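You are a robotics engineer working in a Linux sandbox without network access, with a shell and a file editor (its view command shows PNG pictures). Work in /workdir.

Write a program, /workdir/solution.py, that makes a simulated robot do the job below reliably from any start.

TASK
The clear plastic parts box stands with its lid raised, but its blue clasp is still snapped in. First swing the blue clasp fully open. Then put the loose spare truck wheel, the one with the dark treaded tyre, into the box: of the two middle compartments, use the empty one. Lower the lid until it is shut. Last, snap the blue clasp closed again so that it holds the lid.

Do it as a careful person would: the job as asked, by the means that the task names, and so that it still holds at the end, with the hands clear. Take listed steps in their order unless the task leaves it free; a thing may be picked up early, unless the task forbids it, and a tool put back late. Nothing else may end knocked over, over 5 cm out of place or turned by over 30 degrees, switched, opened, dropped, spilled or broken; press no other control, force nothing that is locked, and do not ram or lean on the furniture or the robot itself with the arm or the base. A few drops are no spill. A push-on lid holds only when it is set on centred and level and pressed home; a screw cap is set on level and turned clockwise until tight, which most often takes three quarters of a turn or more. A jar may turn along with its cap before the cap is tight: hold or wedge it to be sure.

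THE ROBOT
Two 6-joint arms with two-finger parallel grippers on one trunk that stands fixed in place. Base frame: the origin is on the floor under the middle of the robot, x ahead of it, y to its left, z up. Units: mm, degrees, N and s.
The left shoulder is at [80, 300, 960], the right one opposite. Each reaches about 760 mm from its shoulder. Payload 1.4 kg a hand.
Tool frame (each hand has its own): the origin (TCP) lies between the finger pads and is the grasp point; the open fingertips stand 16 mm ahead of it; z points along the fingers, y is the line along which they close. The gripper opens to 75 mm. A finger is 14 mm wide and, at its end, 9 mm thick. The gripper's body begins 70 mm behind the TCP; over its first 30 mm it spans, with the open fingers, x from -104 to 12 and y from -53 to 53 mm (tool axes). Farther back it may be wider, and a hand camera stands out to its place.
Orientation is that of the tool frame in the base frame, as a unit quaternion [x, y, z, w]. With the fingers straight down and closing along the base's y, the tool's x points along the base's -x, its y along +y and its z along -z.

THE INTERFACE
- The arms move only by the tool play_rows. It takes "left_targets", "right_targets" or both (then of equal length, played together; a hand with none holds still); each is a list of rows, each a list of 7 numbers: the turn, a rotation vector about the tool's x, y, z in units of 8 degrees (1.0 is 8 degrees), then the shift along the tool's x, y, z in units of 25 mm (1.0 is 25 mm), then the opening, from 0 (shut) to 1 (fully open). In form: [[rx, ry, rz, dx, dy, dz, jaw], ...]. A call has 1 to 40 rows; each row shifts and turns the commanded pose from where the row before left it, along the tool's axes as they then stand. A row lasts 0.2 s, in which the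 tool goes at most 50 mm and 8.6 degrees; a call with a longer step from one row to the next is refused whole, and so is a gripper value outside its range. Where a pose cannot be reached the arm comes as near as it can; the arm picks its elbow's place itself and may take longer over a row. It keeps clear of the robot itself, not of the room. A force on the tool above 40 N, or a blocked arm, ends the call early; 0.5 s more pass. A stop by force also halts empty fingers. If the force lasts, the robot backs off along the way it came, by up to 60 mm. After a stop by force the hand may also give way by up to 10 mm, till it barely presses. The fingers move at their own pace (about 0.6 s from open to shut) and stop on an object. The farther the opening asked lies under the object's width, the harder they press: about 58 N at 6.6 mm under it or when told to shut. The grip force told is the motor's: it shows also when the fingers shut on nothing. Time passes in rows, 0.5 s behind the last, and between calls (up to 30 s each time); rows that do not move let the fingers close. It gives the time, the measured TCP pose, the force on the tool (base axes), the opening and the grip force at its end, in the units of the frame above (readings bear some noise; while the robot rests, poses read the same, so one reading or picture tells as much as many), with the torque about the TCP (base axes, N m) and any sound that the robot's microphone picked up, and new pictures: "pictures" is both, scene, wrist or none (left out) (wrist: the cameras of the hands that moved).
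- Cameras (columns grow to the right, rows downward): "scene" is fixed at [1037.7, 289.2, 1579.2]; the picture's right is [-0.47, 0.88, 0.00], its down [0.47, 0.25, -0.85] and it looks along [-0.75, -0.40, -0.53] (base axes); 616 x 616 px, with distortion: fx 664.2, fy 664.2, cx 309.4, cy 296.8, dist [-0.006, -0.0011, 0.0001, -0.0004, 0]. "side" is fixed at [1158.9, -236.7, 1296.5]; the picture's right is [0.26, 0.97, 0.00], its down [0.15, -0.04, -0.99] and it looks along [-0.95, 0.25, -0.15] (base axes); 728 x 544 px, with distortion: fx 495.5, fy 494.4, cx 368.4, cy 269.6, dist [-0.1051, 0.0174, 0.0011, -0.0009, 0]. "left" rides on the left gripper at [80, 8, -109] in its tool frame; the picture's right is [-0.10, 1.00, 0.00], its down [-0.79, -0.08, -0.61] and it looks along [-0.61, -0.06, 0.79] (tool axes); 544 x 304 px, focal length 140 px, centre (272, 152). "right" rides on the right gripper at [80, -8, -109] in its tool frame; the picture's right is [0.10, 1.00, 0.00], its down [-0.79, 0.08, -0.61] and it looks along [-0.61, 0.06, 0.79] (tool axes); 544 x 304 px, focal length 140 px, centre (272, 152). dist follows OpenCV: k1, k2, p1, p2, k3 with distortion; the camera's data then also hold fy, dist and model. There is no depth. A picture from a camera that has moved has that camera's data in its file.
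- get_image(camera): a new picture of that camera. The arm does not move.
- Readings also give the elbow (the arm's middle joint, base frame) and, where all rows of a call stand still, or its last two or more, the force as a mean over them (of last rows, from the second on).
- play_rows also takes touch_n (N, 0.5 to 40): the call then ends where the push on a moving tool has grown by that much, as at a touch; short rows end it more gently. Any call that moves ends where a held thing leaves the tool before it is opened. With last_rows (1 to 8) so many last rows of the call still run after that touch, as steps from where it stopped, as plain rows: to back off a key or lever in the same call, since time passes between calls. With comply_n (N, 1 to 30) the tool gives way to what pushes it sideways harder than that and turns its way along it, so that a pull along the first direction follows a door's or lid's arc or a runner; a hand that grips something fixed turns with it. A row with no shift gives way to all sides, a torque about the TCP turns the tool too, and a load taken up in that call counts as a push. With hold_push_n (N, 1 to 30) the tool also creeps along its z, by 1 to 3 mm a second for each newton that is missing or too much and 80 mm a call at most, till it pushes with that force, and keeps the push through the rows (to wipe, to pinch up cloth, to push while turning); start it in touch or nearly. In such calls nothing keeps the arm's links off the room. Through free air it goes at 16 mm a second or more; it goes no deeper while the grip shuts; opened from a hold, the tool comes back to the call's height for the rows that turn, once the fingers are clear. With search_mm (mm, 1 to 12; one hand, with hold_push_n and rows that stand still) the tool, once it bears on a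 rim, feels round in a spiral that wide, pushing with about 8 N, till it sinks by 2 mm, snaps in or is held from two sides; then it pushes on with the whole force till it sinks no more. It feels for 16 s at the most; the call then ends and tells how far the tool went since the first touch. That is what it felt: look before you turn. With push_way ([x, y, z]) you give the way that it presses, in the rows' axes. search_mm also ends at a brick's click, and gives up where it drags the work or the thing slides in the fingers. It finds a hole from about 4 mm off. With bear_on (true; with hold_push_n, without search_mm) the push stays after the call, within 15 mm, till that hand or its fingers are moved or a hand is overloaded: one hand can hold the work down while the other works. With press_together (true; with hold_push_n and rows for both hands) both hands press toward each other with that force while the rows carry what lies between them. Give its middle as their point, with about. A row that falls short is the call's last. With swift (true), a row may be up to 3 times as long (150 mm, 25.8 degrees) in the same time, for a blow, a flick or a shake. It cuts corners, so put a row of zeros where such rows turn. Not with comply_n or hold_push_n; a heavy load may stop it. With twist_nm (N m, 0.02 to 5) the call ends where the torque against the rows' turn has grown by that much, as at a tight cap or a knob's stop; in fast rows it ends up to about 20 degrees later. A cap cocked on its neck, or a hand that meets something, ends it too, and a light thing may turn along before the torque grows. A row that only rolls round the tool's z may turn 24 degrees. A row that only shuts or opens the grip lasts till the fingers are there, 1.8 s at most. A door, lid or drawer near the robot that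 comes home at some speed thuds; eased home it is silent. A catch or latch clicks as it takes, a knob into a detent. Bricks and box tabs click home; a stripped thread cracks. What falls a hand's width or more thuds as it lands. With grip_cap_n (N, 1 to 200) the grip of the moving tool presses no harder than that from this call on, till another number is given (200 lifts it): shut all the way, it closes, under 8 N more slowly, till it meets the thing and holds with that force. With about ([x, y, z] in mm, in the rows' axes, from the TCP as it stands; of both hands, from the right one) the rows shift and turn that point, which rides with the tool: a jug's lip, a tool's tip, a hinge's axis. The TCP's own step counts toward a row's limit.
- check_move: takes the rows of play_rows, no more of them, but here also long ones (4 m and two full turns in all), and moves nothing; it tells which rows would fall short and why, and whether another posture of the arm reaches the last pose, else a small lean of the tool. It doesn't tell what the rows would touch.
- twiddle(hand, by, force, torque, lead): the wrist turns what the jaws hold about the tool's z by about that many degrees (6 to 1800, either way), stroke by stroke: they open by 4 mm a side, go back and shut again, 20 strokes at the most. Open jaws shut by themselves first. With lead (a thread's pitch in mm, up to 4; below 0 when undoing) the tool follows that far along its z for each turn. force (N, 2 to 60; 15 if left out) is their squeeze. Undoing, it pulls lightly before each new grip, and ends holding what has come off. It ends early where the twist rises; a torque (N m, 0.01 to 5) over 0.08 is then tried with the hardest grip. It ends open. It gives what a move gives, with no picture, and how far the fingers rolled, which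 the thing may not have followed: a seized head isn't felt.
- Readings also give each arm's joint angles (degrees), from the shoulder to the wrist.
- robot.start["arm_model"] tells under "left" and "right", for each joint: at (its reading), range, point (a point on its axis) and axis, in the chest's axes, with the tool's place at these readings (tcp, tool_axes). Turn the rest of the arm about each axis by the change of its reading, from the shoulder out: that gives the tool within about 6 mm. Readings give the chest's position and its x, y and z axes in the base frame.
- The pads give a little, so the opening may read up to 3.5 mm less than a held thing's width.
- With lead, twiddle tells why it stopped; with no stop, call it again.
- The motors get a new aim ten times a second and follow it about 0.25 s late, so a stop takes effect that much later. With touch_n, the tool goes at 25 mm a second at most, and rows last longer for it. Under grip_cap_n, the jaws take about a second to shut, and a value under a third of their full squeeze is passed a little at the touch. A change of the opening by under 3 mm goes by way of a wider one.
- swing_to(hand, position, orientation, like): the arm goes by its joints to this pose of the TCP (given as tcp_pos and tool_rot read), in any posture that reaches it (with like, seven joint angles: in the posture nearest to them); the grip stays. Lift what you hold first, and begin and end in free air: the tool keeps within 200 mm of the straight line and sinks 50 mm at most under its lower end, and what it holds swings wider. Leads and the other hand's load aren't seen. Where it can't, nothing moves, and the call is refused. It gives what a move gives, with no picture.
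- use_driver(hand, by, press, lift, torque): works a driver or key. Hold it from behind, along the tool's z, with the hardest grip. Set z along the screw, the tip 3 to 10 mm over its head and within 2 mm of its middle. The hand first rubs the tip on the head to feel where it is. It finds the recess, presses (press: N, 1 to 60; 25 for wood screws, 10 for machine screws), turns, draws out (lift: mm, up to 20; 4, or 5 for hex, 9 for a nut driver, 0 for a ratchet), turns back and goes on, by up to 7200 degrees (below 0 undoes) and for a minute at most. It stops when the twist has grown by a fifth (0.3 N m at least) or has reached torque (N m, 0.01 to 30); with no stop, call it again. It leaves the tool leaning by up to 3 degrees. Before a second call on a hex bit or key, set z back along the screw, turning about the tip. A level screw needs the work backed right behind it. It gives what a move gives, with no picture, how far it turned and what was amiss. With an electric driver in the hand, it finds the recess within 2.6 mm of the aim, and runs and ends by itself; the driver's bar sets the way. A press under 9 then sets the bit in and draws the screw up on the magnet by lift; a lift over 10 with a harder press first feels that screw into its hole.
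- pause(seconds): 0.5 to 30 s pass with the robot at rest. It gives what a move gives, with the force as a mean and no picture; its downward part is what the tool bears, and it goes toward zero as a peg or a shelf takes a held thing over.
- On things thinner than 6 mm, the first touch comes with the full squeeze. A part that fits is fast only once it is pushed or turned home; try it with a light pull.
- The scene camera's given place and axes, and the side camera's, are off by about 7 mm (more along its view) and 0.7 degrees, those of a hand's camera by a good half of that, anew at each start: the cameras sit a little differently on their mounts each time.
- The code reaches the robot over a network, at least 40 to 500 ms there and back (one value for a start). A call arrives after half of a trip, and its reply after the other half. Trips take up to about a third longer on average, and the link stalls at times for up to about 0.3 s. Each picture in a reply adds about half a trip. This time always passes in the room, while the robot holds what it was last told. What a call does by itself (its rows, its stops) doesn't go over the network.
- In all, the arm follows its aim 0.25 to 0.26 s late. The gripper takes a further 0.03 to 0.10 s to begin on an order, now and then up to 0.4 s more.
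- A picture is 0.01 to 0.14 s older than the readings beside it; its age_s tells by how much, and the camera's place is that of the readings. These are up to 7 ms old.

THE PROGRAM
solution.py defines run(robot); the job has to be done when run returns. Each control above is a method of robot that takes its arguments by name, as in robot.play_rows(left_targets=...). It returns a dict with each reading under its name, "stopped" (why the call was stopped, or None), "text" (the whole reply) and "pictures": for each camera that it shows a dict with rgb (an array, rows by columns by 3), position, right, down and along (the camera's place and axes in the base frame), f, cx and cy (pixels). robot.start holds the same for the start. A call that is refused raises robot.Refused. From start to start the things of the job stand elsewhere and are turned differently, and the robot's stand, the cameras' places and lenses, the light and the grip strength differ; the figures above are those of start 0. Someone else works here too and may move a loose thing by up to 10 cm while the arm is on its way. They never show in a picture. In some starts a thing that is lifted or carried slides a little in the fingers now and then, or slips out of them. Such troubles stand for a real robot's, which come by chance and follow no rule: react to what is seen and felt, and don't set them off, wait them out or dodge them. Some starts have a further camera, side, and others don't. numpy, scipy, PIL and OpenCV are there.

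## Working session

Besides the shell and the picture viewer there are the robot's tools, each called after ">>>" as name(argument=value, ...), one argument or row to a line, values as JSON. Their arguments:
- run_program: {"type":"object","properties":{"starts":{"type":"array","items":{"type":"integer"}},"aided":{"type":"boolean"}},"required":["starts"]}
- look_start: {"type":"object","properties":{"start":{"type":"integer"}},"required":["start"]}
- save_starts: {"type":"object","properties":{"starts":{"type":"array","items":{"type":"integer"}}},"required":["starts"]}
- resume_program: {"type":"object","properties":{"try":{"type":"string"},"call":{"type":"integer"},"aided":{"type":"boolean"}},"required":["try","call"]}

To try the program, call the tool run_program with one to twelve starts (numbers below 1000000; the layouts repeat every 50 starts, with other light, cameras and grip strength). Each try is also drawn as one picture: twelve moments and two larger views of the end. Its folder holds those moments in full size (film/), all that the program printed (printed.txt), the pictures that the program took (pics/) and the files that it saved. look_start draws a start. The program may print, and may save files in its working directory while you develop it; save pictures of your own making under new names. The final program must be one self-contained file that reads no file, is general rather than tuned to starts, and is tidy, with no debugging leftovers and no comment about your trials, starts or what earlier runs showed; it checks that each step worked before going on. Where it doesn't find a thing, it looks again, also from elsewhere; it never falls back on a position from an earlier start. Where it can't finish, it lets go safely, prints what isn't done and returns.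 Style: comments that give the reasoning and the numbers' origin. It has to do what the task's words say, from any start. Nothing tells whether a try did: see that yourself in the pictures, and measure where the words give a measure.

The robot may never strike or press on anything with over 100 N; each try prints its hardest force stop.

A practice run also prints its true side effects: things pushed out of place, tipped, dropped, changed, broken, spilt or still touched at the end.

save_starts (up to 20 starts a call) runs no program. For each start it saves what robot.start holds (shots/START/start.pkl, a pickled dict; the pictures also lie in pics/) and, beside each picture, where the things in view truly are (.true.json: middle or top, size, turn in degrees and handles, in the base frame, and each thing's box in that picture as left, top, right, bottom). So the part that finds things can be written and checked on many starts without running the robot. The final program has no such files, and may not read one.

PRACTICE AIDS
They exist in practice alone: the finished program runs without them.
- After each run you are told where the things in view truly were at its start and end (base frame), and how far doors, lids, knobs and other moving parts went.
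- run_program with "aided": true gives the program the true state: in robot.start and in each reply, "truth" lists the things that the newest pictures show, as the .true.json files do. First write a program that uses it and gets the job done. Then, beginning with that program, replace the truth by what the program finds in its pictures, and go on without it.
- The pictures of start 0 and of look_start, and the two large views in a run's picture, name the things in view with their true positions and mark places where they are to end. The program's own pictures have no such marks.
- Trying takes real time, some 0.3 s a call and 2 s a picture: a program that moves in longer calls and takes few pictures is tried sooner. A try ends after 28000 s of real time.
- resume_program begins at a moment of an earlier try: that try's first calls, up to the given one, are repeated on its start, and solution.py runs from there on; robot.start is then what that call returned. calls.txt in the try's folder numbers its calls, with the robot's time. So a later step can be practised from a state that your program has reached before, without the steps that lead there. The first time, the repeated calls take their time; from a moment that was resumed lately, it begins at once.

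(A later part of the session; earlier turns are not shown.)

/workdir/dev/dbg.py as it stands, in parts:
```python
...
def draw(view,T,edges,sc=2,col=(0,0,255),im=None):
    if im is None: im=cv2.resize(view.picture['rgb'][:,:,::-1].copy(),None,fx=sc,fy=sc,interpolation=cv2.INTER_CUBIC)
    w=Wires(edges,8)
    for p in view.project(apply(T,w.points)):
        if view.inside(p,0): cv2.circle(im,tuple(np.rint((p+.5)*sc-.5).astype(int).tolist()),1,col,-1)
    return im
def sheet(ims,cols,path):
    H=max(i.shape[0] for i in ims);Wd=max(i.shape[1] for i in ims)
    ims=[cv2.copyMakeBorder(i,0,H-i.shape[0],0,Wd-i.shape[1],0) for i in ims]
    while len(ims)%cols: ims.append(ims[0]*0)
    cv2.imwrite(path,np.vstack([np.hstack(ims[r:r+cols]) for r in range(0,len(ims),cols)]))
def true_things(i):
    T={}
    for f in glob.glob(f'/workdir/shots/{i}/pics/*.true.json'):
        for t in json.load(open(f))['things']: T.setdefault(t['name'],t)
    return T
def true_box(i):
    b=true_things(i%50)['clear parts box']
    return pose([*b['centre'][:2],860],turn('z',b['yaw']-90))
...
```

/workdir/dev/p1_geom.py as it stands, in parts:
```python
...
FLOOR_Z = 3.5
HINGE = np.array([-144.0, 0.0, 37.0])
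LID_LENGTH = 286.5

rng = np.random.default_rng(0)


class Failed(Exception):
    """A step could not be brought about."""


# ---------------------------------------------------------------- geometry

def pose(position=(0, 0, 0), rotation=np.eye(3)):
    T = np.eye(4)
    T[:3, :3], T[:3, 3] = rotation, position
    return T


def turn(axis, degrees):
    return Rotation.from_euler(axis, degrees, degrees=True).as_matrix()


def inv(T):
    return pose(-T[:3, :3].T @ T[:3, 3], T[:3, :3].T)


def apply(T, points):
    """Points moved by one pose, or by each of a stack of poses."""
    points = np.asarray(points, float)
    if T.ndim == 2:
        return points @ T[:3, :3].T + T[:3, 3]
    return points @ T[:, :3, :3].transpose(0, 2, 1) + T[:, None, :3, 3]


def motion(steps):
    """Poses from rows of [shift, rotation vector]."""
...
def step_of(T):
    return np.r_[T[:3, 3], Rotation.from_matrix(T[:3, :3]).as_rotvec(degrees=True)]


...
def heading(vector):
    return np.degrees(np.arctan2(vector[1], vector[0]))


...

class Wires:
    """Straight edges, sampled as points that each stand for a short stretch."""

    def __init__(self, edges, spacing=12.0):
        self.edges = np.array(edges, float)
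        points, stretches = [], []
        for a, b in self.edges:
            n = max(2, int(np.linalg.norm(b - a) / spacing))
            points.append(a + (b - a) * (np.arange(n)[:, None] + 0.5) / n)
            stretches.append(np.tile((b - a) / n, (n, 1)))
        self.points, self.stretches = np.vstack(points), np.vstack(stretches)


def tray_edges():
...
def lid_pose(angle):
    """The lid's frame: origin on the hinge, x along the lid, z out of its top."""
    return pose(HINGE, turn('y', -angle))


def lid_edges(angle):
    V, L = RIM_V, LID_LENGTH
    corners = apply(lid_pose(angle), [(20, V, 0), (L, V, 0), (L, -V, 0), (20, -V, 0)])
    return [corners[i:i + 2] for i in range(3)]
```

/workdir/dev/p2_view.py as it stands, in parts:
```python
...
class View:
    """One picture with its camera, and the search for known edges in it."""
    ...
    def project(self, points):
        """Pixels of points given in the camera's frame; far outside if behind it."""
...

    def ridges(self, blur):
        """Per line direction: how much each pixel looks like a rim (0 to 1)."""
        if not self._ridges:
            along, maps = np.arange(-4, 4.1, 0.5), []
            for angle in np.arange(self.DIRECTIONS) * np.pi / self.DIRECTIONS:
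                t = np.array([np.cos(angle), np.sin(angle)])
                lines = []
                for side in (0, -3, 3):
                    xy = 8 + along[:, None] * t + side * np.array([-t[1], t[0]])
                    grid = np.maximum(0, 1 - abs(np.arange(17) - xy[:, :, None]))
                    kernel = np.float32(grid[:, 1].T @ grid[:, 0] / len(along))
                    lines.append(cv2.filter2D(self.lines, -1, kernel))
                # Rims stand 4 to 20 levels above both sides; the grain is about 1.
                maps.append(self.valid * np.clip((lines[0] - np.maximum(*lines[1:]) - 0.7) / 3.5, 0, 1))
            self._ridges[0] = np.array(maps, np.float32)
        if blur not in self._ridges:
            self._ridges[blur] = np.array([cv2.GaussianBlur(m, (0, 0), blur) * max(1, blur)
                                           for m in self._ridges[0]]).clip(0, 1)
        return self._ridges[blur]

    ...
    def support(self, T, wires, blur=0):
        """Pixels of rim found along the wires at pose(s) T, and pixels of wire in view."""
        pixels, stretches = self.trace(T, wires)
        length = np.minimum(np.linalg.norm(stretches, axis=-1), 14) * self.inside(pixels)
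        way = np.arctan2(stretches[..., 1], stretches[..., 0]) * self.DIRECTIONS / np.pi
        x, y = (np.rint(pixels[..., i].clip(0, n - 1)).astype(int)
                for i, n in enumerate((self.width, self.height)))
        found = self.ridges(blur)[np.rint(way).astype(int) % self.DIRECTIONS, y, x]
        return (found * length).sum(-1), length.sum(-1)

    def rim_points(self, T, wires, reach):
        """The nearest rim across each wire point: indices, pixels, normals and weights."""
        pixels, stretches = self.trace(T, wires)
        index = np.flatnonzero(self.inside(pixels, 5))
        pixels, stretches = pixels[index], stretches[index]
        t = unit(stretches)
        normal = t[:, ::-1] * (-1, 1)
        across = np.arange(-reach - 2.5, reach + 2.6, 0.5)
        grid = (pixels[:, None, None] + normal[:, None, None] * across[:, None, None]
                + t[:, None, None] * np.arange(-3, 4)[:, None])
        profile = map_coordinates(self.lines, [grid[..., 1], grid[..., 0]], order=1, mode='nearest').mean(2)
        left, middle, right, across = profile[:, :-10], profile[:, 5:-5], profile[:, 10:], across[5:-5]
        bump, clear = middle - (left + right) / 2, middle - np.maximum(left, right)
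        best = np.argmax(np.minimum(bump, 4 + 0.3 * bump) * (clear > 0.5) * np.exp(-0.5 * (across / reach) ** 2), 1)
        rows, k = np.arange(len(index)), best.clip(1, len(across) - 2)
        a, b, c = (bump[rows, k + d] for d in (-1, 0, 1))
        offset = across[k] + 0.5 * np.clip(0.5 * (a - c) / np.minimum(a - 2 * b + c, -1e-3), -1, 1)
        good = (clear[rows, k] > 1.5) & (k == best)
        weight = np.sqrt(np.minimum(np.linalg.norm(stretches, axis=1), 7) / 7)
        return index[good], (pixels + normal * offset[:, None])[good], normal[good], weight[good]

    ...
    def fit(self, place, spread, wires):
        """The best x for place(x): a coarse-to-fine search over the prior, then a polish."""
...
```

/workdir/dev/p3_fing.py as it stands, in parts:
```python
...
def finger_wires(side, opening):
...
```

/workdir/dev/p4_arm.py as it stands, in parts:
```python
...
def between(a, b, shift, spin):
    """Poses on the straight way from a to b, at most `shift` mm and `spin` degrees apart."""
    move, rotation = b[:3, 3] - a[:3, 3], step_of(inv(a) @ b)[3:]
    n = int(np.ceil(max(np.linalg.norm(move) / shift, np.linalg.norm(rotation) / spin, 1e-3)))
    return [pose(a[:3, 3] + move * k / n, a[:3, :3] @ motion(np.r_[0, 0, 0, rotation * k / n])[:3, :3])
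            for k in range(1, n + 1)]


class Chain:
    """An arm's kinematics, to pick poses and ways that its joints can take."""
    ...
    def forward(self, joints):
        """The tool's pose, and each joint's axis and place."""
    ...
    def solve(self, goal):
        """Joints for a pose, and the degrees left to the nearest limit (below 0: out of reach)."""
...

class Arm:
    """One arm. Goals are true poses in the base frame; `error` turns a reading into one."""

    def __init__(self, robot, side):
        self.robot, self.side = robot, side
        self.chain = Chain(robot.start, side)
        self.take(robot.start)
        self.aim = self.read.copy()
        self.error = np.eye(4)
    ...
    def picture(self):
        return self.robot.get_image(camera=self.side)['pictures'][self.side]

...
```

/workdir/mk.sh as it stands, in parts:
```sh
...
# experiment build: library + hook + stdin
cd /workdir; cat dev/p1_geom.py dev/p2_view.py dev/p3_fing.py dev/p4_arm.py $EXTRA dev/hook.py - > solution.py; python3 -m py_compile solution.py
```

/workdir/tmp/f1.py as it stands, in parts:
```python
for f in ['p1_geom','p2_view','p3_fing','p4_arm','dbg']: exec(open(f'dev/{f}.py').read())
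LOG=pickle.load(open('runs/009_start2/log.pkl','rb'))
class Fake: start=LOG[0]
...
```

View /workdir/tmp/a.png

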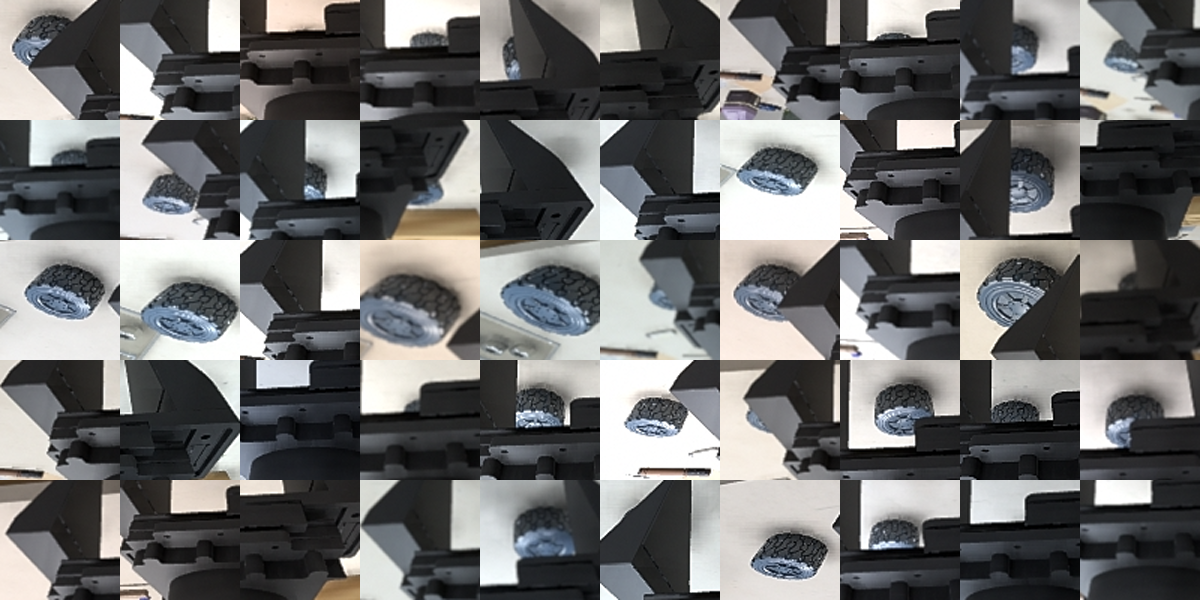

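```bash
cd /workdir; python3 - <<'E'
s=open('dev/p1_geom.py').read()
s=s.replace('''LID_LENGTH = 286.5
''','''LID_LENGTH = 286.5
# The two middle compartments: their middles on the floor, and their inner size.
COMPARTMENTS = np.array([(0, 44.4, FLOOR_Z), (0, -44.4, FLOOR_Z)])
COMPARTMENT_SIZE = np.array([92.6, 86.4])
# The clasp is 22 mm wide and swings out by 70 degrees. Its parts, as ranges of
# u and z about its pivot when it is shut: the plate, the hook and the foot.
PIVOT = np.array([146.7, 50.0, 22.0])
CLASP_WIDTH, CLASP_OPEN = 22.0, 70.0
CLASP_PARTS = [((5.8, 8.8), (-3, 22)), ((0.3, 8.8), (19, 22)), ((-2, 8.8), (-3, 3))]
WHEEL_RADIUS, WHEEL_HEIGHT = 30.5, 27.0
''')
s=s.replace('''def lid_edges(angle):''','''def clasp_pose(angle):
    return pose(PIVOT, turn('y', angle))


def lid_edges(angle):''')
s=s.replace('''class Wires:''','''def ramp(values, low, high):
    return np.clip((values - low) / (high - low), 0, 1)


def grid(*axes):
    return np.stack(np.meshgrid(*axes, indexing='ij'), -1).reshape(-1, len(axes))


def circle(angles):
    return np.stack([np.cos(angles), np.sin(angles), 0 * angles], -1)


class Wires:''')
open('dev/p1_geom.py','w').write(s)
s=open('dev/p2_view.py').read()
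s=s.replace("grid = np.maximum(0, 1 - abs(np.arange(17) - xy[:, :, None]))\n                    kernel = np.float32(grid[:, 1].T @ grid[:, 0] / len(along))","tent = np.maximum(0, 1 - abs(np.arange(17) - xy[:, :, None]))\n                    kernel = np.float32(tent[:, 1].T @ tent[:, 0] / len(along))")
s=s.replace("grid = (pixels[:, None, None]","spots = (pixels[:, None, None]").replace("                + t[:, None, None] * np.arange(-3, 4)[:, None])","                 + t[:, None, None] * np.arange(-3, 4)[:, None])").replace("[grid[..., 1], grid[..., 0]]","[spots[..., 1], spots[..., 0]]")
s=s.replace('''        return (found * length).sum(-1), length.sum(-1)
''','''        return (found * length).sum(-1), (length * self.valid[y, x]).sum(-1)
''').replace("and pixels of wire in view.","and pixels of wire not hidden.")
s=s.replace('''    def ridges(self, blur):''','''    def sample(self, image, points):
        """An image's values at points given in the camera's frame; 0 outside it."""
        pixels = self.project(points)
        return map_coordinates(image, [pixels[..., 1], pixels[..., 0]], order=1)

    def tints(self):
        """Log ratios of green and blue to red, and brightness, with the bright, neutral bench as 0, 0, 1."""
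        rgb = cv2.GaussianBlur(self.rgb, (0, 0), 0.7)
        grey = rgb.mean(2)
        # The added 8 levels keep the grain of near-black pixels from passing for colour.
        ratios = np.log((rgb[..., 1:] + 8) / (rgb[..., :1] + 8))
        ratios -= np.median(ratios[grey > np.median(grey)], 0)
        return ratios[..., 0], ratios[..., 1], grey / np.percentile(grey, 90)

    def ridges(self, blur):''')
open('dev/p2_view.py','w').write(s)
E
cat > dev/p5_find.py <<'E'
def teal(view):
    """How much each pixel has the clasp's colour: log ratios of 0.3 to 0.8 green and 0.5 to 1.1 blue."""
    green, blue, _ = view.tints()
    return ramp(green, 0.15, 0.35) * ramp(blue, 0.25, 0.5) * ramp(green - 0.4 * blue, 0, 0.08)


def search_box(view):
    """The box's pose in the camera and the share of its rims that show, with no guess to start from.

    Each teal patch may be the clasp. Behind it the box is tried at all headings
    and at all bench heights that the arms could work on.
    """
    count, _, stats, centres = cv2.connectedComponentsWithStats(np.uint8(teal(view) > 0.5))
    coarse, tries = Wires(tray_edges(), 24.0), []
    for patch in range(1, count):
        ray = view.pose[:3, :3] @ view.ray(centres[patch])
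        for height in np.arange(780, 1000, 12):
            distance = (height - view.pose[2, 3]) / min(ray[2], -0.01)
            place = view.pose[:3, 3] + ray * distance
            # The clasp shows 100 to 700 square mm, and lies within the arms' reach.
            area = stats[patch, cv2.CC_STAT_AREA] * (distance / view.f[0]) ** 2
            if distance > 0 and 40 < area < 1500 and 200 < place[0] < 800 and abs(place[1]) < 600:
                turns = motion([(*place, 0, 0, yaw) for yaw in np.arange(0, 360, 2.0)])
                tries.append(inv(view.pose) @ turns @ pose(-PIVOT - (6, 0, 10)))
    if not tries:
        return np.eye(4), 0.0
    tries = np.vstack(tries)
    found, length = view.support(tries, coarse, 2.5)
    best = tries[np.argmax(found - 0.15 * length)]
    x, _, found, share = view.fit(lambda x: best @ motion(x), (6, 6, 8, 1, 1, 1.5), TRAY)
    return best @ motion(x), share * (found > 200)


def lid_angle(view, box):
    """The lid's angle, given the box's pose in the camera. A shut lid's edges are one with the rims."""
    angles = np.arange(3, 106, 0.5)
    lids = box @ np.array([lid_pose(angle) @ inv(lid_pose(0)) for angle in angles])
    found, length = view.support(lids, Wires(lid_edges(0)), 1)
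    best = np.argmax(found - 0.2 * length)
    return angles[best], found[best], found[best] / max(length[best], 1)


def clasp_angle(view, box):
    """The angle at which the clasp's outline best covers the teal pixels, and how well (up to 1)."""
    zoom, size = 4, 200
    corner = view.project(apply(box, PIVOT + (10, 0, 8))) - size / zoom / 2
    seen = cv2.warpAffine(teal(view), np.c_[np.eye(2), -corner] * zoom, (size, size)).astype(np.float32)
    angles, scores = np.arange(0, CLASP_OPEN + 1, 2), []
    for angle in angles:
        outline = np.zeros((size, size), np.float32)
        for us, zs in CLASP_PARTS:
            corners = apply(box @ clasp_pose(angle), grid(us, (-CLASP_WIDTH / 2, CLASP_WIDTH / 2), zs))
            cv2.fillConvexPoly(outline, cv2.convexHull(np.int32(np.rint((view.project(corners) - corner) * zoom))), 1)
        outline = cv2.GaussianBlur(outline, (0, 0), zoom)
        # The box's fit is good to half a pixel, so the outline may shift by that much.
        scores.append(cv2.matchTemplate(seen, outline[2:-2, 2:-2], cv2.TM_CCORR_NORMED).max())
    return angles[np.argmax(scores)], max(scores)


def clutter(view, box, middle):
    """How much small, dark detail a compartment's floor shows; glints and shadows are broad or bright."""
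    points = middle + grid(np.arange(-34, 35), np.arange(-31, 32), [4])
    floor = view.sample(view.tints()[2], apply(box, points)).reshape(69, 63)
    dents = cv2.morphologyEx(floor, cv2.MORPH_BLACKHAT, np.ones((15, 15))) / np.maximum(floor.mean(), 0.1)
    return np.percentile(cv2.morphologyEx(dents, cv2.MORPH_OPEN, np.ones((3, 3))), 98)


def search_wheel(view, camera, places):
    """Where among `places` (middles of its underside) the wheel lies flat, and a score up to 1.

    `camera` is the camera's pose in the frame of the places. The wheel shows
    a grey-blue face on a dark tread, with the bright bench all round it.
    """
    green, blue, grey = view.tints()
    face = ramp(blue, 0.08, 0.2) * ramp(blue, 0.85, 0.65) * ramp(green, 0.42, 0.3) * ramp(grey, 0.12, 0.22)
    solid = np.maximum(ramp(blue, 0.12, 0.26), ramp(grey, 0.65, 0.35))
    angles = np.radians(np.arange(7.5, 360, 15))
    # The outline is the upper shoulder on the far side and the lower one on the near side.
    heights = np.where(np.cos(angles) > 0, 2, WHEEL_HEIGHT - 2)[:, None] * (0, 0, 1)

    def rate(places, band):
        toward = camera[:3, 3] - places
        ring = circle(np.arctan2(toward[:, 1], toward[:, 0])[:, None] + angles)
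        top, inner, outer = (view.sample(image, apply(inv(camera), places[:, None] + points)).mean(1) for image, points in (
            (face, ring * np.resize((8, 16, 22), 24)[:, None] + (0, 0, WHEEL_HEIGHT)),
            (solid, ring * (WHEEL_RADIUS - band) + heights),
            (1 - solid, ring * (WHEEL_RADIUS + band) + heights)))
        return top * inner * outer, inner + outer + 0.3 * top

    best = places[np.argmax(rate(places, 8)[0])]
    near = best + grid(np.arange(-9, 10), np.arange(-9, 10), [0])
    best = near[np.argmax(sum(rate(near, band)[1] for band in (1.5, 3, 5)))]
    return best, rate(best[None], 6)[0][0]


TRAY = Wires(tray_edges())


E
cat > dev/lib.py <<'E'
for f in ['p1_geom','p2_view','p3_fing','p5_find','p4_arm','dbg']: exec(open(f'/workdir/dev/{f}.py').read())
E
cat > tmp/s3.py <<'E'
exec(open('dev/lib.py').read())
import sys,time
cam=sys.argv[1];out=[]
for i in range(50):
    s=pickle.load(open(f'shots/{i}/start.pkl','rb'));v=View(s['pictures'][cam]);t=time.time()
    T,share=search_box(v);Bt=true_box(i);e=step_of(inv(Bt)@v.pose@T);t=time.time()-t
    la=lid_angle(v,T);cl=[clutter(v,T,m) for m in COMPARTMENTS]
    w,sc=search_wheel(v,inv(T),grid(np.arange(-300,500,6),np.arange(-450,200,6),[0]))
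    wt=apply(inv(Bt),true_things(i)['spare truck wheel']['centre'])
    out.append([i,share,np.linalg.norm(e[:2]),e[2],e[5],*la,*cl,np.linalg.norm((w-wt)[:2]),sc,t])
out=np.array(out);np.save(f'tmp/s3_{cam}.npy',out)
np.set_printoptions(precision=2)
print('i share exy ez eyaw lid found share clut0 clut1 werr wscore t');print(np.percentile(out,[0,10,50,90,100],axis=0))
bad=(out[:,2]>40)|(abs(out[:,5]-85)>3)|(out[:,8]>out[:,9]*.7)|(out[:,10]>12)|(out[:,11]<.5)
print(bad.sum());print(out[bad][:14])
E
python3 tmp/s3.py scene > tmp/o1 2>&1 & python3 tmp/s3.py side > tmp/o2 2>&1; wait; cat tmp/o1 tmp/o2
```

```text
i share exy ez eyaw lid found share clut0 clut1 werr wscore t
[[  0.     0.55   1.08 -13.14  -1.02  16.5   61.84   0.33   0.02   0.16   0.5    0.32   2.73]
 [  4.9    0.68   3.78  -7.31  -0.58  85.   129.17   0.43   0.03   0.19   0.8    0.82   2.96]
 [ 24.5    0.8   10.17   2.81  -0.01  85.   192.26   0.55   0.09   0.33   1.61   0.97   3.78]
 [ 44.1    0.87  20.49   7.77   0.75  85.5  250.52   0.64   0.16   0.49   2.76   0.99   5.11]
 [ 49.     0.93  33.11  17.13   1.51  92.   284.86   0.7    0.29   0.55 561.96   1.     6.69]]
6
[[ 11.     0.65  15.01   4.29  -0.31  44.    61.84   0.53   0.09   0.22   2.65   0.96   3.08]
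 [ 16.     0.72   9.62  -0.53   0.02  16.5   87.8    0.51   0.03   0.19 561.96   0.32   2.73]
 [ 23.     0.87   7.9    5.44   1.51  85.5  249.15   0.63   0.16   0.18   1.26   0.95   3.97]
 [ 24.     0.79  10.16   1.    -0.22  85.5  248.77   0.65   0.17   0.21   1.42   0.82   4.04]
 [ 28.     0.73   3.21   7.9   -0.19  92.   114.89   0.33   0.12   0.41   1.72   0.97   5.36]
 [ 31.     0.69  11.44   7.76  -0.12  85.   158.95   0.47   0.24   0.21   2.11   0.99   3.12]]
i share exy ez eyaw lid found share clut0 clut1 werr wscore t
[[  0.     0.4    1.21 -18.08  -0.73  30.    10.76   0.16   0.02   0.16   0.43   0.46   3.05]
 [  4.9    0.57   2.05  -5.32  -0.38  85.    74.1    0.33   0.03   0.19   1.05   0.64   3.4 ]
 [ 24.5    0.79   5.14   1.17   0.06  85.   167.45   0.49   0.05   0.26   1.95   0.98   3.97]
 [ 44.1    0.88  17.19   9.67   0.61  86.05 260.81   0.57   0.16   0.39   4.54   1.     5.31]
 [ 49.     0.93  64.12  42.88   2.81  95.   277.96   0.59   0.21   0.45  10.63   1.     6.24]]
8
[[ 12.     0.47   5.79  14.16  -0.54  90.5   10.76   0.16   0.03   0.2    5.01   0.9    5.29]
 [ 15.     0.86   8.7   -1.66   0.28  85.   217.74   0.59   0.15   0.18   1.59   1.     5.44]
 [ 20.     0.73  46.36 -18.08  -0.73  87.    62.37   0.28   0.04   0.16   9.44   0.68   3.82]
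 [ 22.     0.45  64.12  42.88   1.55  86.5   81.36   0.34   0.04   0.27   8.14   0.55   4.1 ]
 [ 23.     0.4   54.87  24.38   2.81  83.5   38.89   0.16   0.21   0.19  10.63   0.46   4.09]
 [ 24.     0.85   5.91   1.75   0.02  85.   201.59   0.56   0.16   0.21   0.62   0.77   5.63]
 [ 27.     0.78   1.64   4.15  -0.14  30.    47.45   0.26   0.07   0.3    2.86   0.97   4.83]
 [ 29.     0.47  13.06   1.33  -0.07  95.    22.71   0.18   0.03   0.21   1.86   0.94   4.9 ]]
```

```bash
cd /workdir; python3 - <<'E'
s=open('dev/p4_arm.py').read()
a=s.index('class Arm:')
head=s[:a]
new='''class Belief:
    """The box's pose and each arm's reading error, kept in a Kalman filter.

    The state is the box's shift and heading in its own frame, then for each
    arm the small motion from the tool's read pose to its true one.
    """

    SLOTS = {'left': slice(4, 10), 'right': slice(10, 16)}

    def __init__(self):
        self.box = None
        self.errors = {side: np.eye(4) for side in self.SLOTS}
        self.covariance = np.diag([0.0] * 4 + 2 * ([5.0] * 3 + [2.0] * 3)) ** 2

    def restart(self, box):
        """Begin anew from a fixed camera's find; 7 mm and 0.7 degrees at a metre make some 15 mm."""
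        self.box = pose(box[:3, 3], turn('z', heading(box[:3, 0])))
        self.covariance[:4], self.covariance[:, :4] = 0, 0
        self.covariance[:4, :4] = np.diag([15.0, 15.0, 10.0, 1.5]) ** 2

    def doubt(self, shift):
        """The box may have slid by about `shift` mm, and turned about its far end by as much."""
        self.covariance[:4, :4] += np.diag([shift, shift, 0, shift / 4]) ** 2

    def observe(self, side, read, mount, view, wires):
        """Fit the box in a hand's picture and learn from it. False if it is not there."""
        slot = self.SLOTS[side]
        # From posture to posture the error changes by 1.5 mm and 0.4 degrees.
        self.covariance[slot, slot] += np.diag([1.5] * 3 + [0.4] * 3) ** 2
        self.doubt(1.0)
        in_tool = inv(read @ self.errors[side]) @ self.box
        H = np.zeros((6, 16))
        H[:, slot] = -np.eye(6)
        H[:, :4] = np.array([step_of(in_tool @ motion(0.01 * np.eye(6)[i]) @ inv(in_tool)) for i in (0, 1, 2, 5)]).T / 0.01
        expected = H @ self.covariance @ H.T
        root = np.linalg.cholesky(expected)
        x, left, found, share = view.fit(lambda x: inv(mount) @ motion(x @ root.T) @ in_tool, [1.3] * 6, wires)
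        self.quality = found, share, root @ x, np.linalg.norm(x)
        if found < 200 or share < 0.5:
            return False
        gain = self.covariance @ H.T @ np.linalg.inv(expected)
        change = gain @ root @ x
        self.covariance -= gain @ (expected - root @ left @ root.T / 1.3 ** 2) @ gain.T
        self.box = self.box @ pose(change[:3], turn('z', change[3]))
        for name, part in self.SLOTS.items():
            self.errors[name] = self.errors[name] @ motion(change[part])
        # What the linear update leaves over goes to this arm, so that the fit holds exactly.
        self.errors[side] = inv(read) @ self.box @ inv(motion(root @ x) @ in_tool)
        return True


class Arm:
    """One arm. Goals are true poses in the base frame; the belief turns them into readings."""

    def __init__(self, robot, side, belief):
        self.robot, self.side, self.belief = robot, side, belief
        self.chain = Chain(robot.start, side)
        self.heard = []
        self.take(robot.start)
        self.aim = self.read.copy()
        self.jaw = 75.0
        self.told_mount = inv(self.read) @ View(robot.start['pictures'][side]).pose
        self.mount, self.mount_fits = self.told_mount, []

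    def take(self, reply):
        side = self.side
        self.read = pose(reply[side + '_tcp_pos'], Rotation.from_quat(reply[side + '_tool_rot']).as_matrix())
        self.opening = reply[side + '_gripper_width']
        self.force = np.array(reply[side + '_contact_force'])
        self.heard.append(str(reply.get('heard') or ''))

    @property
    def error(self):
        return self.belief.errors[self.side]

    @property
    def pose(self):
        return self.read @ self.error

    @property
    def camera(self):
        return self.pose @ self.mount

    def margin(self, goal):
        return self.chain.solve(goal @ inv(self.error))[1]

    def play(self, aims, jaw=None, **options):
        """Send the aim along these poses."""
        self.jaw = self.jaw if jaw is None else jaw
        for first in range(0, len(aims), 40):
            rows = []
            for before, aim in zip([self.aim] + aims[first:], aims[first:first + 40]):
                step = step_of(inv(before) @ aim)
                rows.append([*(step[3:] / 8).tolist(), *(step[:3] / 25).tolist(), self.jaw / 75])
            reply = self.robot.play_rows(**{self.side + '_targets': rows}, **options)
            self.take(reply)
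            trouble = reply['stopped'] or next((reply[key] for key in reply if key.startswith(self.side + ' hand')), None)
            # After a stop, or a row that fell short, the robot's aim is where the tool is.
            self.aim = self.read.copy() if trouble else aim
            if trouble:
                raise Failed(f'the {self.side} arm stopped ({trouble})')

    def follow(self, goals, speed=25.0, jaw=None, **options):
        """Straight from goal to goal, `speed` mm a row."""
        aims = [self.aim]
        for goal in goals:
            aims += between(aims[-1], goal @ inv(self.error), speed, min(7.0, speed / 1.5))
        self.play(aims[1:], jaw, **options)

    def travel(self, goal, jaw=None):
        """Through free air by the joints, so that no limit is met on the way."""
        start, end = self.chain.solve(self.aim)[0], self.chain.solve(goal @ inv(self.error))[0]
        n = int(abs(end - start).max() / 3.5) + 2
        eased = (1 - np.cos(np.linspace(0, np.pi, n + 1)[1:])) / 2
        goals = [self.chain.forward(start + (end - start) * s)[0] @ self.error for s in eased]
        self.follow(goals[:-1] + [goal], 40.0, jaw)

    def grip(self, jaw, force=200, rows=4):
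        self.play([self.aim] * rows, jaw, grip_cap_n=force)

    def nudge(self, shift, speed=8.0, **options):
        """Shift the aim, keeping whatever lead it has over the soft joints."""
        self.play(between(self.aim, pose(shift) @ self.aim, speed, 7.0), **options)

    def settle(self, goal, tolerance=1.0, tries=5, speed=8.0):
        """Work off the few mm by which friction leaves the tool short of a goal."""
        for _ in range(tries):
            miss = goal[:3, 3] - self.pose[:3, 3]
            if np.linalg.norm(miss) < tolerance:
                break
            self.nudge(miss * min(0.9, 8 / np.linalg.norm(miss)), speed)
        return np.linalg.norm(goal[:3, 3] - self.pose[:3, 3])

    def view(self):
        return View(self.robot.get_image(camera=self.side)['pictures'][self.side])

    def calibrate(self, picture):
        """Find the camera's true seat (some 4 mm off) from the empty fingers' outline."""
        x, _, _, share = View(picture, outline_lines).fit(
            lambda x: inv(self.told_mount) @ motion(x), (4, 3, 4, 0.3, 0.3, 0.3), finger_wires(self.side, self.opening))
        if share > 0.5:
            self.mount_fits.append(x)
            self.mount = inv(motion(np.median(self.mount_fits, 0))) @ self.told_mount


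'''
open('dev/p4_arm_old.py','w').write(s)
open('dev/p4_arm.py','w').write(head+new)
E
cat > tmp/h1.py <<'E'
exec(open('dev/lib.py').read())
import sys
for run in sys.argv[1:]:
    LOG=pickle.load(open(f'runs/{run}/log.pkl','rb'))
    class Fake: start=LOG[0]
    bel=Belief();A={h:Arm(Fake,h,bel) for h in ('left','right')}
    for h in A: A[h].calibrate(LOG[0]['pictures'][h])
    v=View(LOG[0]['pictures']['scene']);bel.restart(v.pose@search_box(v)[0]);tr={}
    print(run)
    for r in LOG:
        for t in r.get('truth',[]): tr[t['name']]=t
        b=tr['clear parts box'];box=pose([*b['centre'][:2],860],turn('z',b['yaw']-90))
        for h in A:
            if h+'_tcp_pos' in r: A[h].take(r)
        if r['call']=='get_image':
            h=r['args']['camera'];a=A[h];v=View(r['pictures'][h])
            if (inv(bel.box)@a.camera)[2,3]<95 or (run[:3]=='010' and 45<r['n']<88): continue
            ok=bel.observe(h,a.read,a.mount,v,TRAY);T=inv(a.camera)@bel.box;q=bel.quality
            ex='lid %s: %.1f %d %.2f'%(tr['parts box lid']['now'],*lid_angle(v,T))
            if h=='left': ex+=' clasp %s: %d %.2f'%(tr['parts box clasp']['now'],*clasp_angle(v,T))
            print(r['n'],h[0],int(ok),'%d %.2f n%.1f'%(q[0],q[1],q[3]),'B',step_of(inv(box)@bel.box)[[0,1,2,5]],ex,'clut %.2f %.2f'%tuple(clutter(v,T,m) for m in COMPARTMENTS))
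E
python3 tmp/h1.py 010_start2 011_start7 > tmp/o1 2>&1 & python3 tmp/h1.py 011_start21 > tmp/o2 2>&1; wait; cat tmp/o1 tmp/o2
```

```text
010_start2
3 l 1 514 0.70 n1.1 B [ 2.4 -2.6 -2.4  0.1] lid 85.0: 17.5 36 0.24 clasp 0.0: 8 0.91 clut 0.06 0.18
5 l 1 548 0.77 n1.6 B [ 2.3 -2.9 -2.3  0.2] lid 85.0: 8.0 44 0.20 clasp 0.0: 8 0.91 clut 0.51 0.28
15 l 1 469 0.70 n1.4 B [ 3.7 -3.1 -2.2  0.2] lid 84.7: 11.0 42 0.22 clasp 36.9: 46 0.84 clut 0.23 0.40
28 r 1 625 0.65 n2.1 B [ 2.5 -1.6  0.7 -0.3] lid 84.6: 85.0 32 0.21 clut 0.03 0.26
30 r 0 0 0.00 n0.0 B [ 6.8  6.2  0.7 -3.3] lid 86.9: 3.0 0 0.00 clut 0.00 0.00
35 r 1 725 0.85 n4.8 B [10.   0.4  3.5 -1.2] lid 10.3: 10.5 203 0.62 clut 0.18 0.40
42 r 1 740 0.86 n2.7 B [ 8.8  2.5  5.1 -1.3] lid 6.2: 6.5 181 0.55 clut 0.19 0.31
89 r 1 525 0.68 n5.9 B [ 7.7 -3.6  7.3  0. ] lid -0.0: 33.5 34 0.33 clut 0.09 0.10
92 l 1 419 0.63 n4.1 B [ 7.5 -3.6  7.7  0.8] lid -0.0: 13.5 22 0.24 clasp 70.0: 68 0.93 clut 0.05 0.18
94 l 1 449 0.57 n2.9 B [ 7.2 -4.8  6.3  0.9] lid -0.0: 9.5 50 0.25 clasp 70.0: 70 0.93 clut 0.02 0.10
99 l 1 318 0.55 n5.7 B [ 1.7 -5.   3.6  0.2] lid -0.0: 12.0 33 0.18 clasp 34.8: 40 0.87 clut 0.22 0.28
103 l 1 400 0.53 n3.5 B [-0.5 -5.7  2.3 -0.1] lid -0.0: 8.0 46 0.28 clasp 34.8: 46 0.91 clut 0.02 0.09
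147 l 1 404 0.64 n4.8 B [ 2.4 -5.6 -0.5 -1. ] lid -0.0: 16.0 19 0.13 clasp 0.0: 10 0.93 clut 0.52 0.20
011_start7
3 l 1 549 0.76 n1.5 B [-2.   2.1  0.8 -0.7] lid 85.0: 18.5 41 0.36 clasp 0.0: 6 0.93 clut 0.04 0.30
5 l 1 503 0.63 n2.4 B [-2.7  1.2  2.7 -0.7] lid 85.0: 10.0 65 0.32 clasp 0.0: 0 0.92 clut 0.03 0.13
7 l 1 605 0.81 n1.7 B [-2.8  1.6  2.9 -0.5] lid 85.0: 16.0 40 0.27 clasp 0.0: 6 0.95 clut 0.04 0.33
9 l 1 456 0.74 n0.8 B [-2.8  1.9  3.  -0.7] lid 85.0: 13.5 36 0.24 clasp 0.0: 8 0.93 clut 0.02 0.32
11 l 1 475 0.71 n1.8 B [-2.7  1.3  2.8 -0.6] lid 85.0: 12.0 45 0.34 clasp 0.0: 4 0.93 clut 0.05 0.18
13 l 1 425 0.60 n0.7 B [-2.9  1.2  3.  -0.7] lid 85.0: 8.0 45 0.26 clasp 0.0: 6 0.91 clut 0.02 0.13
15 l 1 899 0.87 n1.8 B [-3.6  1.9  3.  -1. ] lid 85.0: 85.5 30 0.22 clasp 0.0: 0 0.00 clut 0.02 0.31
17 l 1 843 0.77 n1.5 B [-3.3  1.8  3.1 -0.9] lid 85.0: 86.0 31 0.17 clasp 0.0: 0 0.00 clut 0.04 0.33
19 l 1 736 0.81 n2.8 B [-0.8  6.8  3.5 -0.8] lid 85.0: 18.0 28 0.16 clasp 0.0: 6 0.95 clut 0.03 0.49
21 l 1 825 0.83 n1.9 B [-0.5  6.2  3.2 -0.4] lid 85.0: 7.0 63 0.22 clasp 0.0: 0 0.95 clut 0.15 0.14
23 l 1 547 0.76 n2.2 B [-0.5  7.2  3.  -0.3] lid 85.0: 18.5 36 0.31 clasp 0.0: 6 0.94 clut 0.03 0.20
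27 r 1 536 0.59 n2.9 B [0.1 3.5 3.  0. ] lid 85.0: 86.0 22 0.13 clut 0.02 0.19
29 r 0 0 0.00 n0.0 B [0.1 3.5 3.  0. ] lid 85.0: 86.5 73 0.25 clut 0.00 0.00
31 r 0 0 0.00 n0.0 B [0.1 3.5 3.  0. ] lid 85.0: 86.0 74 0.26 clut 0.00 0.00
33 r 1 364 0.80 n2.2 B [ 0.   0.6  3.5 -0.2] lid 85.0: 85.0 93 0.33 clut 0.00 0.00
35 r 1 347 0.57 n2.9 B [ 2.1  0.2  3.3 -0.3] lid 85.0: 85.0 27 0.27 clut 0.05 0.39
37 r 1 474 0.71 n1.6 B [ 2.6  0.3  3.3 -0.4] lid 85.0: 74.0 0 0.00 clut 0.04 1.24
39 r 1 1127 0.76 n4.2 B [ 4.7 -1.   3.7  0. ] lid 85.0: 85.5 79 0.27 clut 0.18 0.16
41 r 1 1259 0.71 n1.0 B [ 4.2 -0.5  3.7  0. ] lid 85.0: 85.5 51 0.20 clut 0.04 0.28
43 r 1 1103 0.73 n2.1 B [ 5.  -1.4  3.5 -0.1] lid 85.0: 85.5 78 0.33 clut 0.07 0.23
45 r 1 862 0.68 n2.1 B [ 5.3  0.   3.8 -0. ] lid 85.0: 85.0 30 0.17 clut 0.39 0.22
47 r 1 572 0.62 n3.7 B [4.7 1.5 4.  0.3] lid 85.0: 86.0 27 0.15 clut 0.03 0.23
011_start21
3 l 1 554 0.75 n2.3 B [0.9 3.5 4.6 1. ] lid 85.0: 19.0 37 0.29 clasp 0.0: 6 0.92 clut 0.04 0.19
5 l 1 532 0.67 n2.4 B [5.2 4.4 6.  0.8] lid 85.0: 5.0 51 0.22 clasp 0.0: 2 0.92 clut 0.03 0.17
7 l 1 653 0.83 n1.8 B [5.3 5.6 5.5 0.6] lid 85.0: 16.0 46 0.26 clasp 0.0: 8 0.93 clut 0.04 0.26
9 l 1 507 0.74 n1.7 B [5.4 5.2 5.4 0.5] lid 85.0: 12.0 55 0.34 clasp 0.0: 8 0.92 clut 0.05 0.22
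11 l 1 432 0.60 n0.3 B [5.3 5.3 5.5 0.5] lid 85.0: 4.5 41 0.20 clasp 0.0: 4 0.90 clut 0.02 0.14
13 l 1 937 0.89 n1.7 B [5.1 6.5 5.8 0.1] lid 85.0: 85.5 52 0.30 clasp 0.0: 0 0.00 clut 0.04 0.31
15 l 1 920 0.81 n1.5 B [5.7 6.4 6.  0.1] lid 85.0: 85.5 70 0.30 clasp 0.0: 0 0.00 clut 0.04 0.34
17 l 1 732 0.84 n2.6 B [ 7.6  4.7  5.7 -0.2] lid 85.0: 19.0 30 0.21 clasp 0.0: 4 0.95 clut 0.04 0.48
19 l 1 780 0.82 n2.1 B [7.6 4.2 5.4 0.1] lid 85.0: 7.0 66 0.26 clasp 0.0: 0 0.96 clut 0.16 0.16
21 l 1 572 0.76 n2.0 B [7.8 3.9 5.4 0.1] lid 85.0: 18.5 37 0.23 clasp 0.0: 6 0.93 clut 0.03 0.16
25 r 1 637 0.68 n2.5 B [6.8 2.3 4.4 0.3] lid 85.0: 85.5 51 0.25 clut 0.03 0.22
27 r 0 0 0.00 n0.0 B [6.8 2.3 4.4 0.3] lid 85.0: 86.0 118 0.45 clut 0.00 0.00
29 r 1 231 0.64 n3.4 B [4.7 0.3 3.3 1. ] lid 85.0: 85.0 49 0.24 clut 0.00 0.00
31 r 1 418 0.72 n1.5 B [3.8 0.4 3.3 1. ] lid 85.0: 82.0 0 0.00 clut 0.12 0.26
33 r 1 471 0.73 n3.0 B [3.8 0.1 3.1 0.7] lid 85.0: 65.0 0 0.00 clut 0.08 0.26
35 r 1 1049 0.67 n6.7 B [-3.2 -0.5  1.8  0.2] lid 85.0: 85.5 82 0.35 clut 0.14 0.17
37 r 1 1059 0.69 n1.1 B [-2.7 -0.9  1.5  0.1] lid 85.0: 85.0 22 0.10 clut 0.04 0.24
39 r 1 1246 0.79 n2.1 B [-2.1 -2.3  1.1  0.4] lid 85.0: 85.5 58 0.31 clut 0.07 0.22
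41 r 1 861 0.72 n1.5 B [-2.2 -2.8  1.1  0.3] lid 85.0: 85.0 94 0.47 clut 0.18 0.28
43 r 1 628 0.64 n2.2 B [-2.  -2.2  1.1 -0.1] lid 85.0: 85.5 49 0.23 clut 0.03 0.22
```

```bash
cd /workdir; cat > tmp/h2.py <<'E'
exec(open('dev/lib.py').read())
ims=[];big=[];CL=[]
for run,calls,lids in (('010_start2',(3,15,92,103,147),(89,)),('009_start2',(17,26),()),('011_start7',(3,5,21),(27,29)),('011_start21',(3,11),(27,)),('011_start0',(3,5,9),()),('011_start12',(3,5,9),())):
    LOG=pickle.load(open(f'runs/{run}/log.pkl','rb'))
    class Fake: start=LOG[0]
    bel=Belief();A={h:Arm(Fake,h,bel) for h in ('left','right')}
    for h in A: A[h].calibrate(LOG[0]['pictures'][h])
    tr={}
    for r in LOG:
        for t in r.get('truth',[]): tr[t['name']]=t
        b=tr['clear parts box'];box=pose([*b['centre'][:2],860],turn('z',b['yaw']-90))
        for h in A:
            if h+'_tcp_pos' in r: A[h].take(r)
        if r.get('n') in calls+lids:
            bel.restart(box)
            h=r['args']['camera'];a=A[h];v=View(r['pictures'][h])
            ok=bel.observe(h,a.read,a.mount,v,TRAY);T=inv(a.camera)@bel.box
            if h=='right': big.append(draw(v,T,tray_edges(),sc=1.3));continue
            ang=tr['parts box clasp']['now'];CL.append((r['pictures'][h],T,ang))
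            z=8;c=v.project(apply(T,PIVOT+(10,0,8)))-14
            im=cv2.warpAffine(v.picture['rgb'][:,:,::-1].copy(),np.c_[np.eye(2),-c]*z,(224,224),flags=cv2.INTER_CUBIC)
            for us,zs in CLASP_PARTS:
                p=v.project(apply(T@clasp_pose(ang),grid(us,(-11,11),zs)))
                cv2.polylines(im,[cv2.convexHull(np.int32((p-c)*z))],True,(0,0,255),1)
            cv2.putText(im,str(ang),(2,14),0,.5,(0,0,255));ims.append(im)
pickle.dump(CL,open('tmp/clasps.pkl','wb'))
sheet(ims[:12],6,'tmp/a.png');sheet(big,2,'tmp/b.png')
E
python3 tmp/h2.py
```

```text
(no output)
```

View /workdir/tmp/a.png

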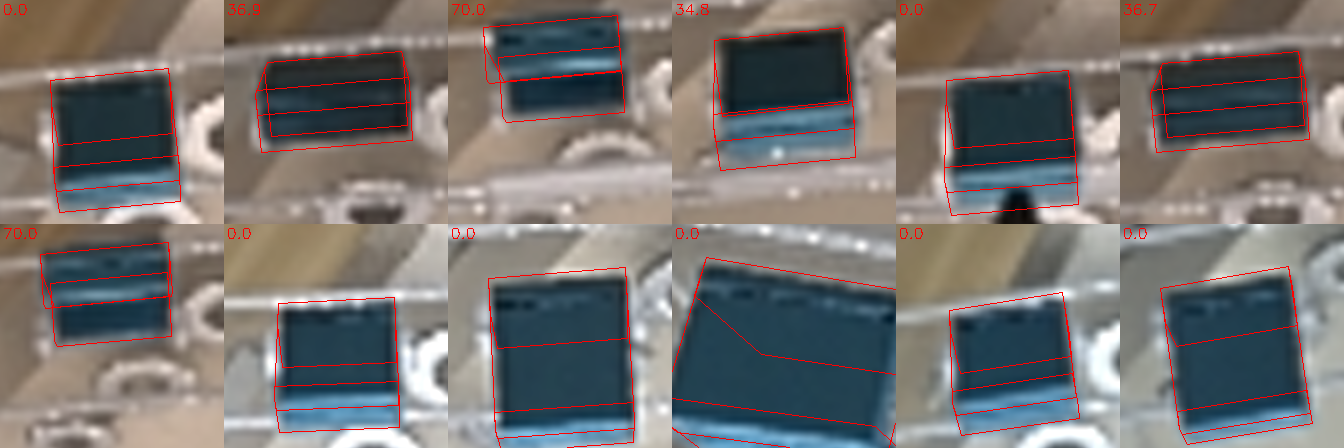

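View /workdir/tmp/b.png

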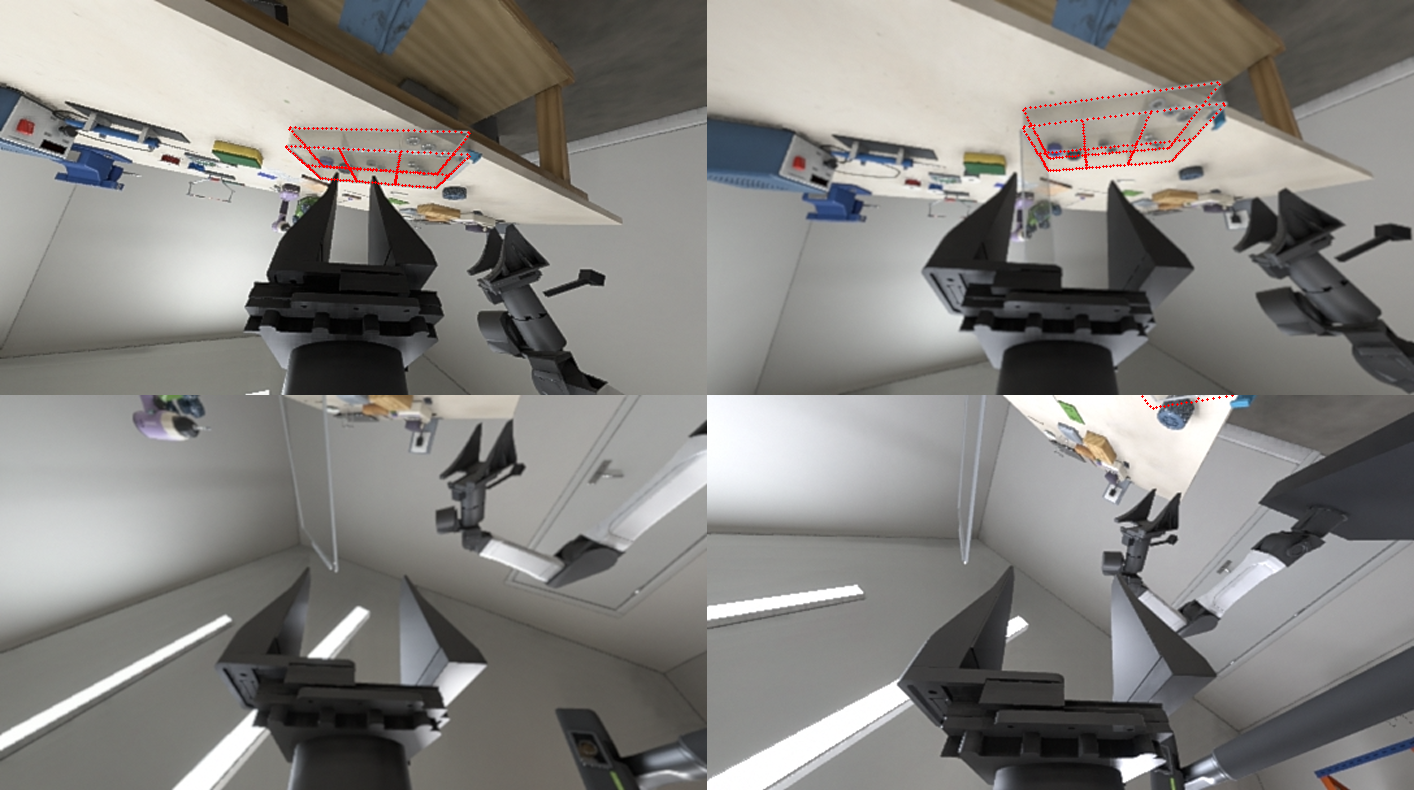

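```bash
cd /workdir; cat > tmp/h3.py <<'E'
exec(open('dev/lib.py').read())
CL=pickle.load(open('tmp/clasps.pkl','rb'));V=[View(p) for p,_,_ in CL]
print(np.array([a for _,_,a in CL]))
def test(name,f):
    global teal
    teal=f;r=np.array([clasp_angle(v,T) for v,(_,T,_) in zip(V,CL)])
    print(name,r[:,0].astype(int),'%.2f'%r[:,1].min())
def a(v):
    g,b,y=v.tints();return np.maximum(ramp(b,0.15,0.4),ramp(y,0.35,0.15))
def b_(v):
    g,b,y=v.tints();return np.maximum(ramp(b,0.1,0.4),ramp(y,0.5,0.2))
def c(v):
    g,b,y=v.tints();return ramp(b,0.05,0.35)
for hook in (0.3,1.3,2.3):
    CLASP_PARTS[1]=((hook,8.8),(19,22))
    test('a',a);test('b',b_);test('c',c)
E
python3 tmp/h3.py
```

```text
[ 0.  36.9 70.  34.8  0.  36.7 70.   0.   0.   0.   0.   0.   0.   0.   0.   0.   0.   0. ]
a [ 4 46 68 42  0 44 68  4  2  0  4  0  2  2  4  4  2  6] 0.72
b [ 4 42 70 42  0 42 70  4  2  0  4  0  2  2  4  4  2  4] 0.67
c [ 2 42 70 40  4 42 70  2  0  0  2  0  2  0  2  4  2  2] 0.97
a [ 2 46 70 40  0 44 68  0  0  0  2  0  0  0  2  0  2  2] 0.72
b [ 0 38 70 40  0 40 70  0  0  0  0  0  0  0  2  0  2  2] 0.67
c [ 0 40 70 36  2 40 70  0  0  0  0  0  0  0  0  0  0  0] 0.97
a [ 0 46 70 38  0 44 68  0  0  0  0  0  0  0  0  0  2  0] 0.72
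b [ 0 38 70 36  0 38 70  0  0  0  0  0  0  0  0  0  2  0] 0.67
c [ 0 38 70 34  0 38 70  0  0  0  0  0  0  0  0  0  0  0] 0.98
```

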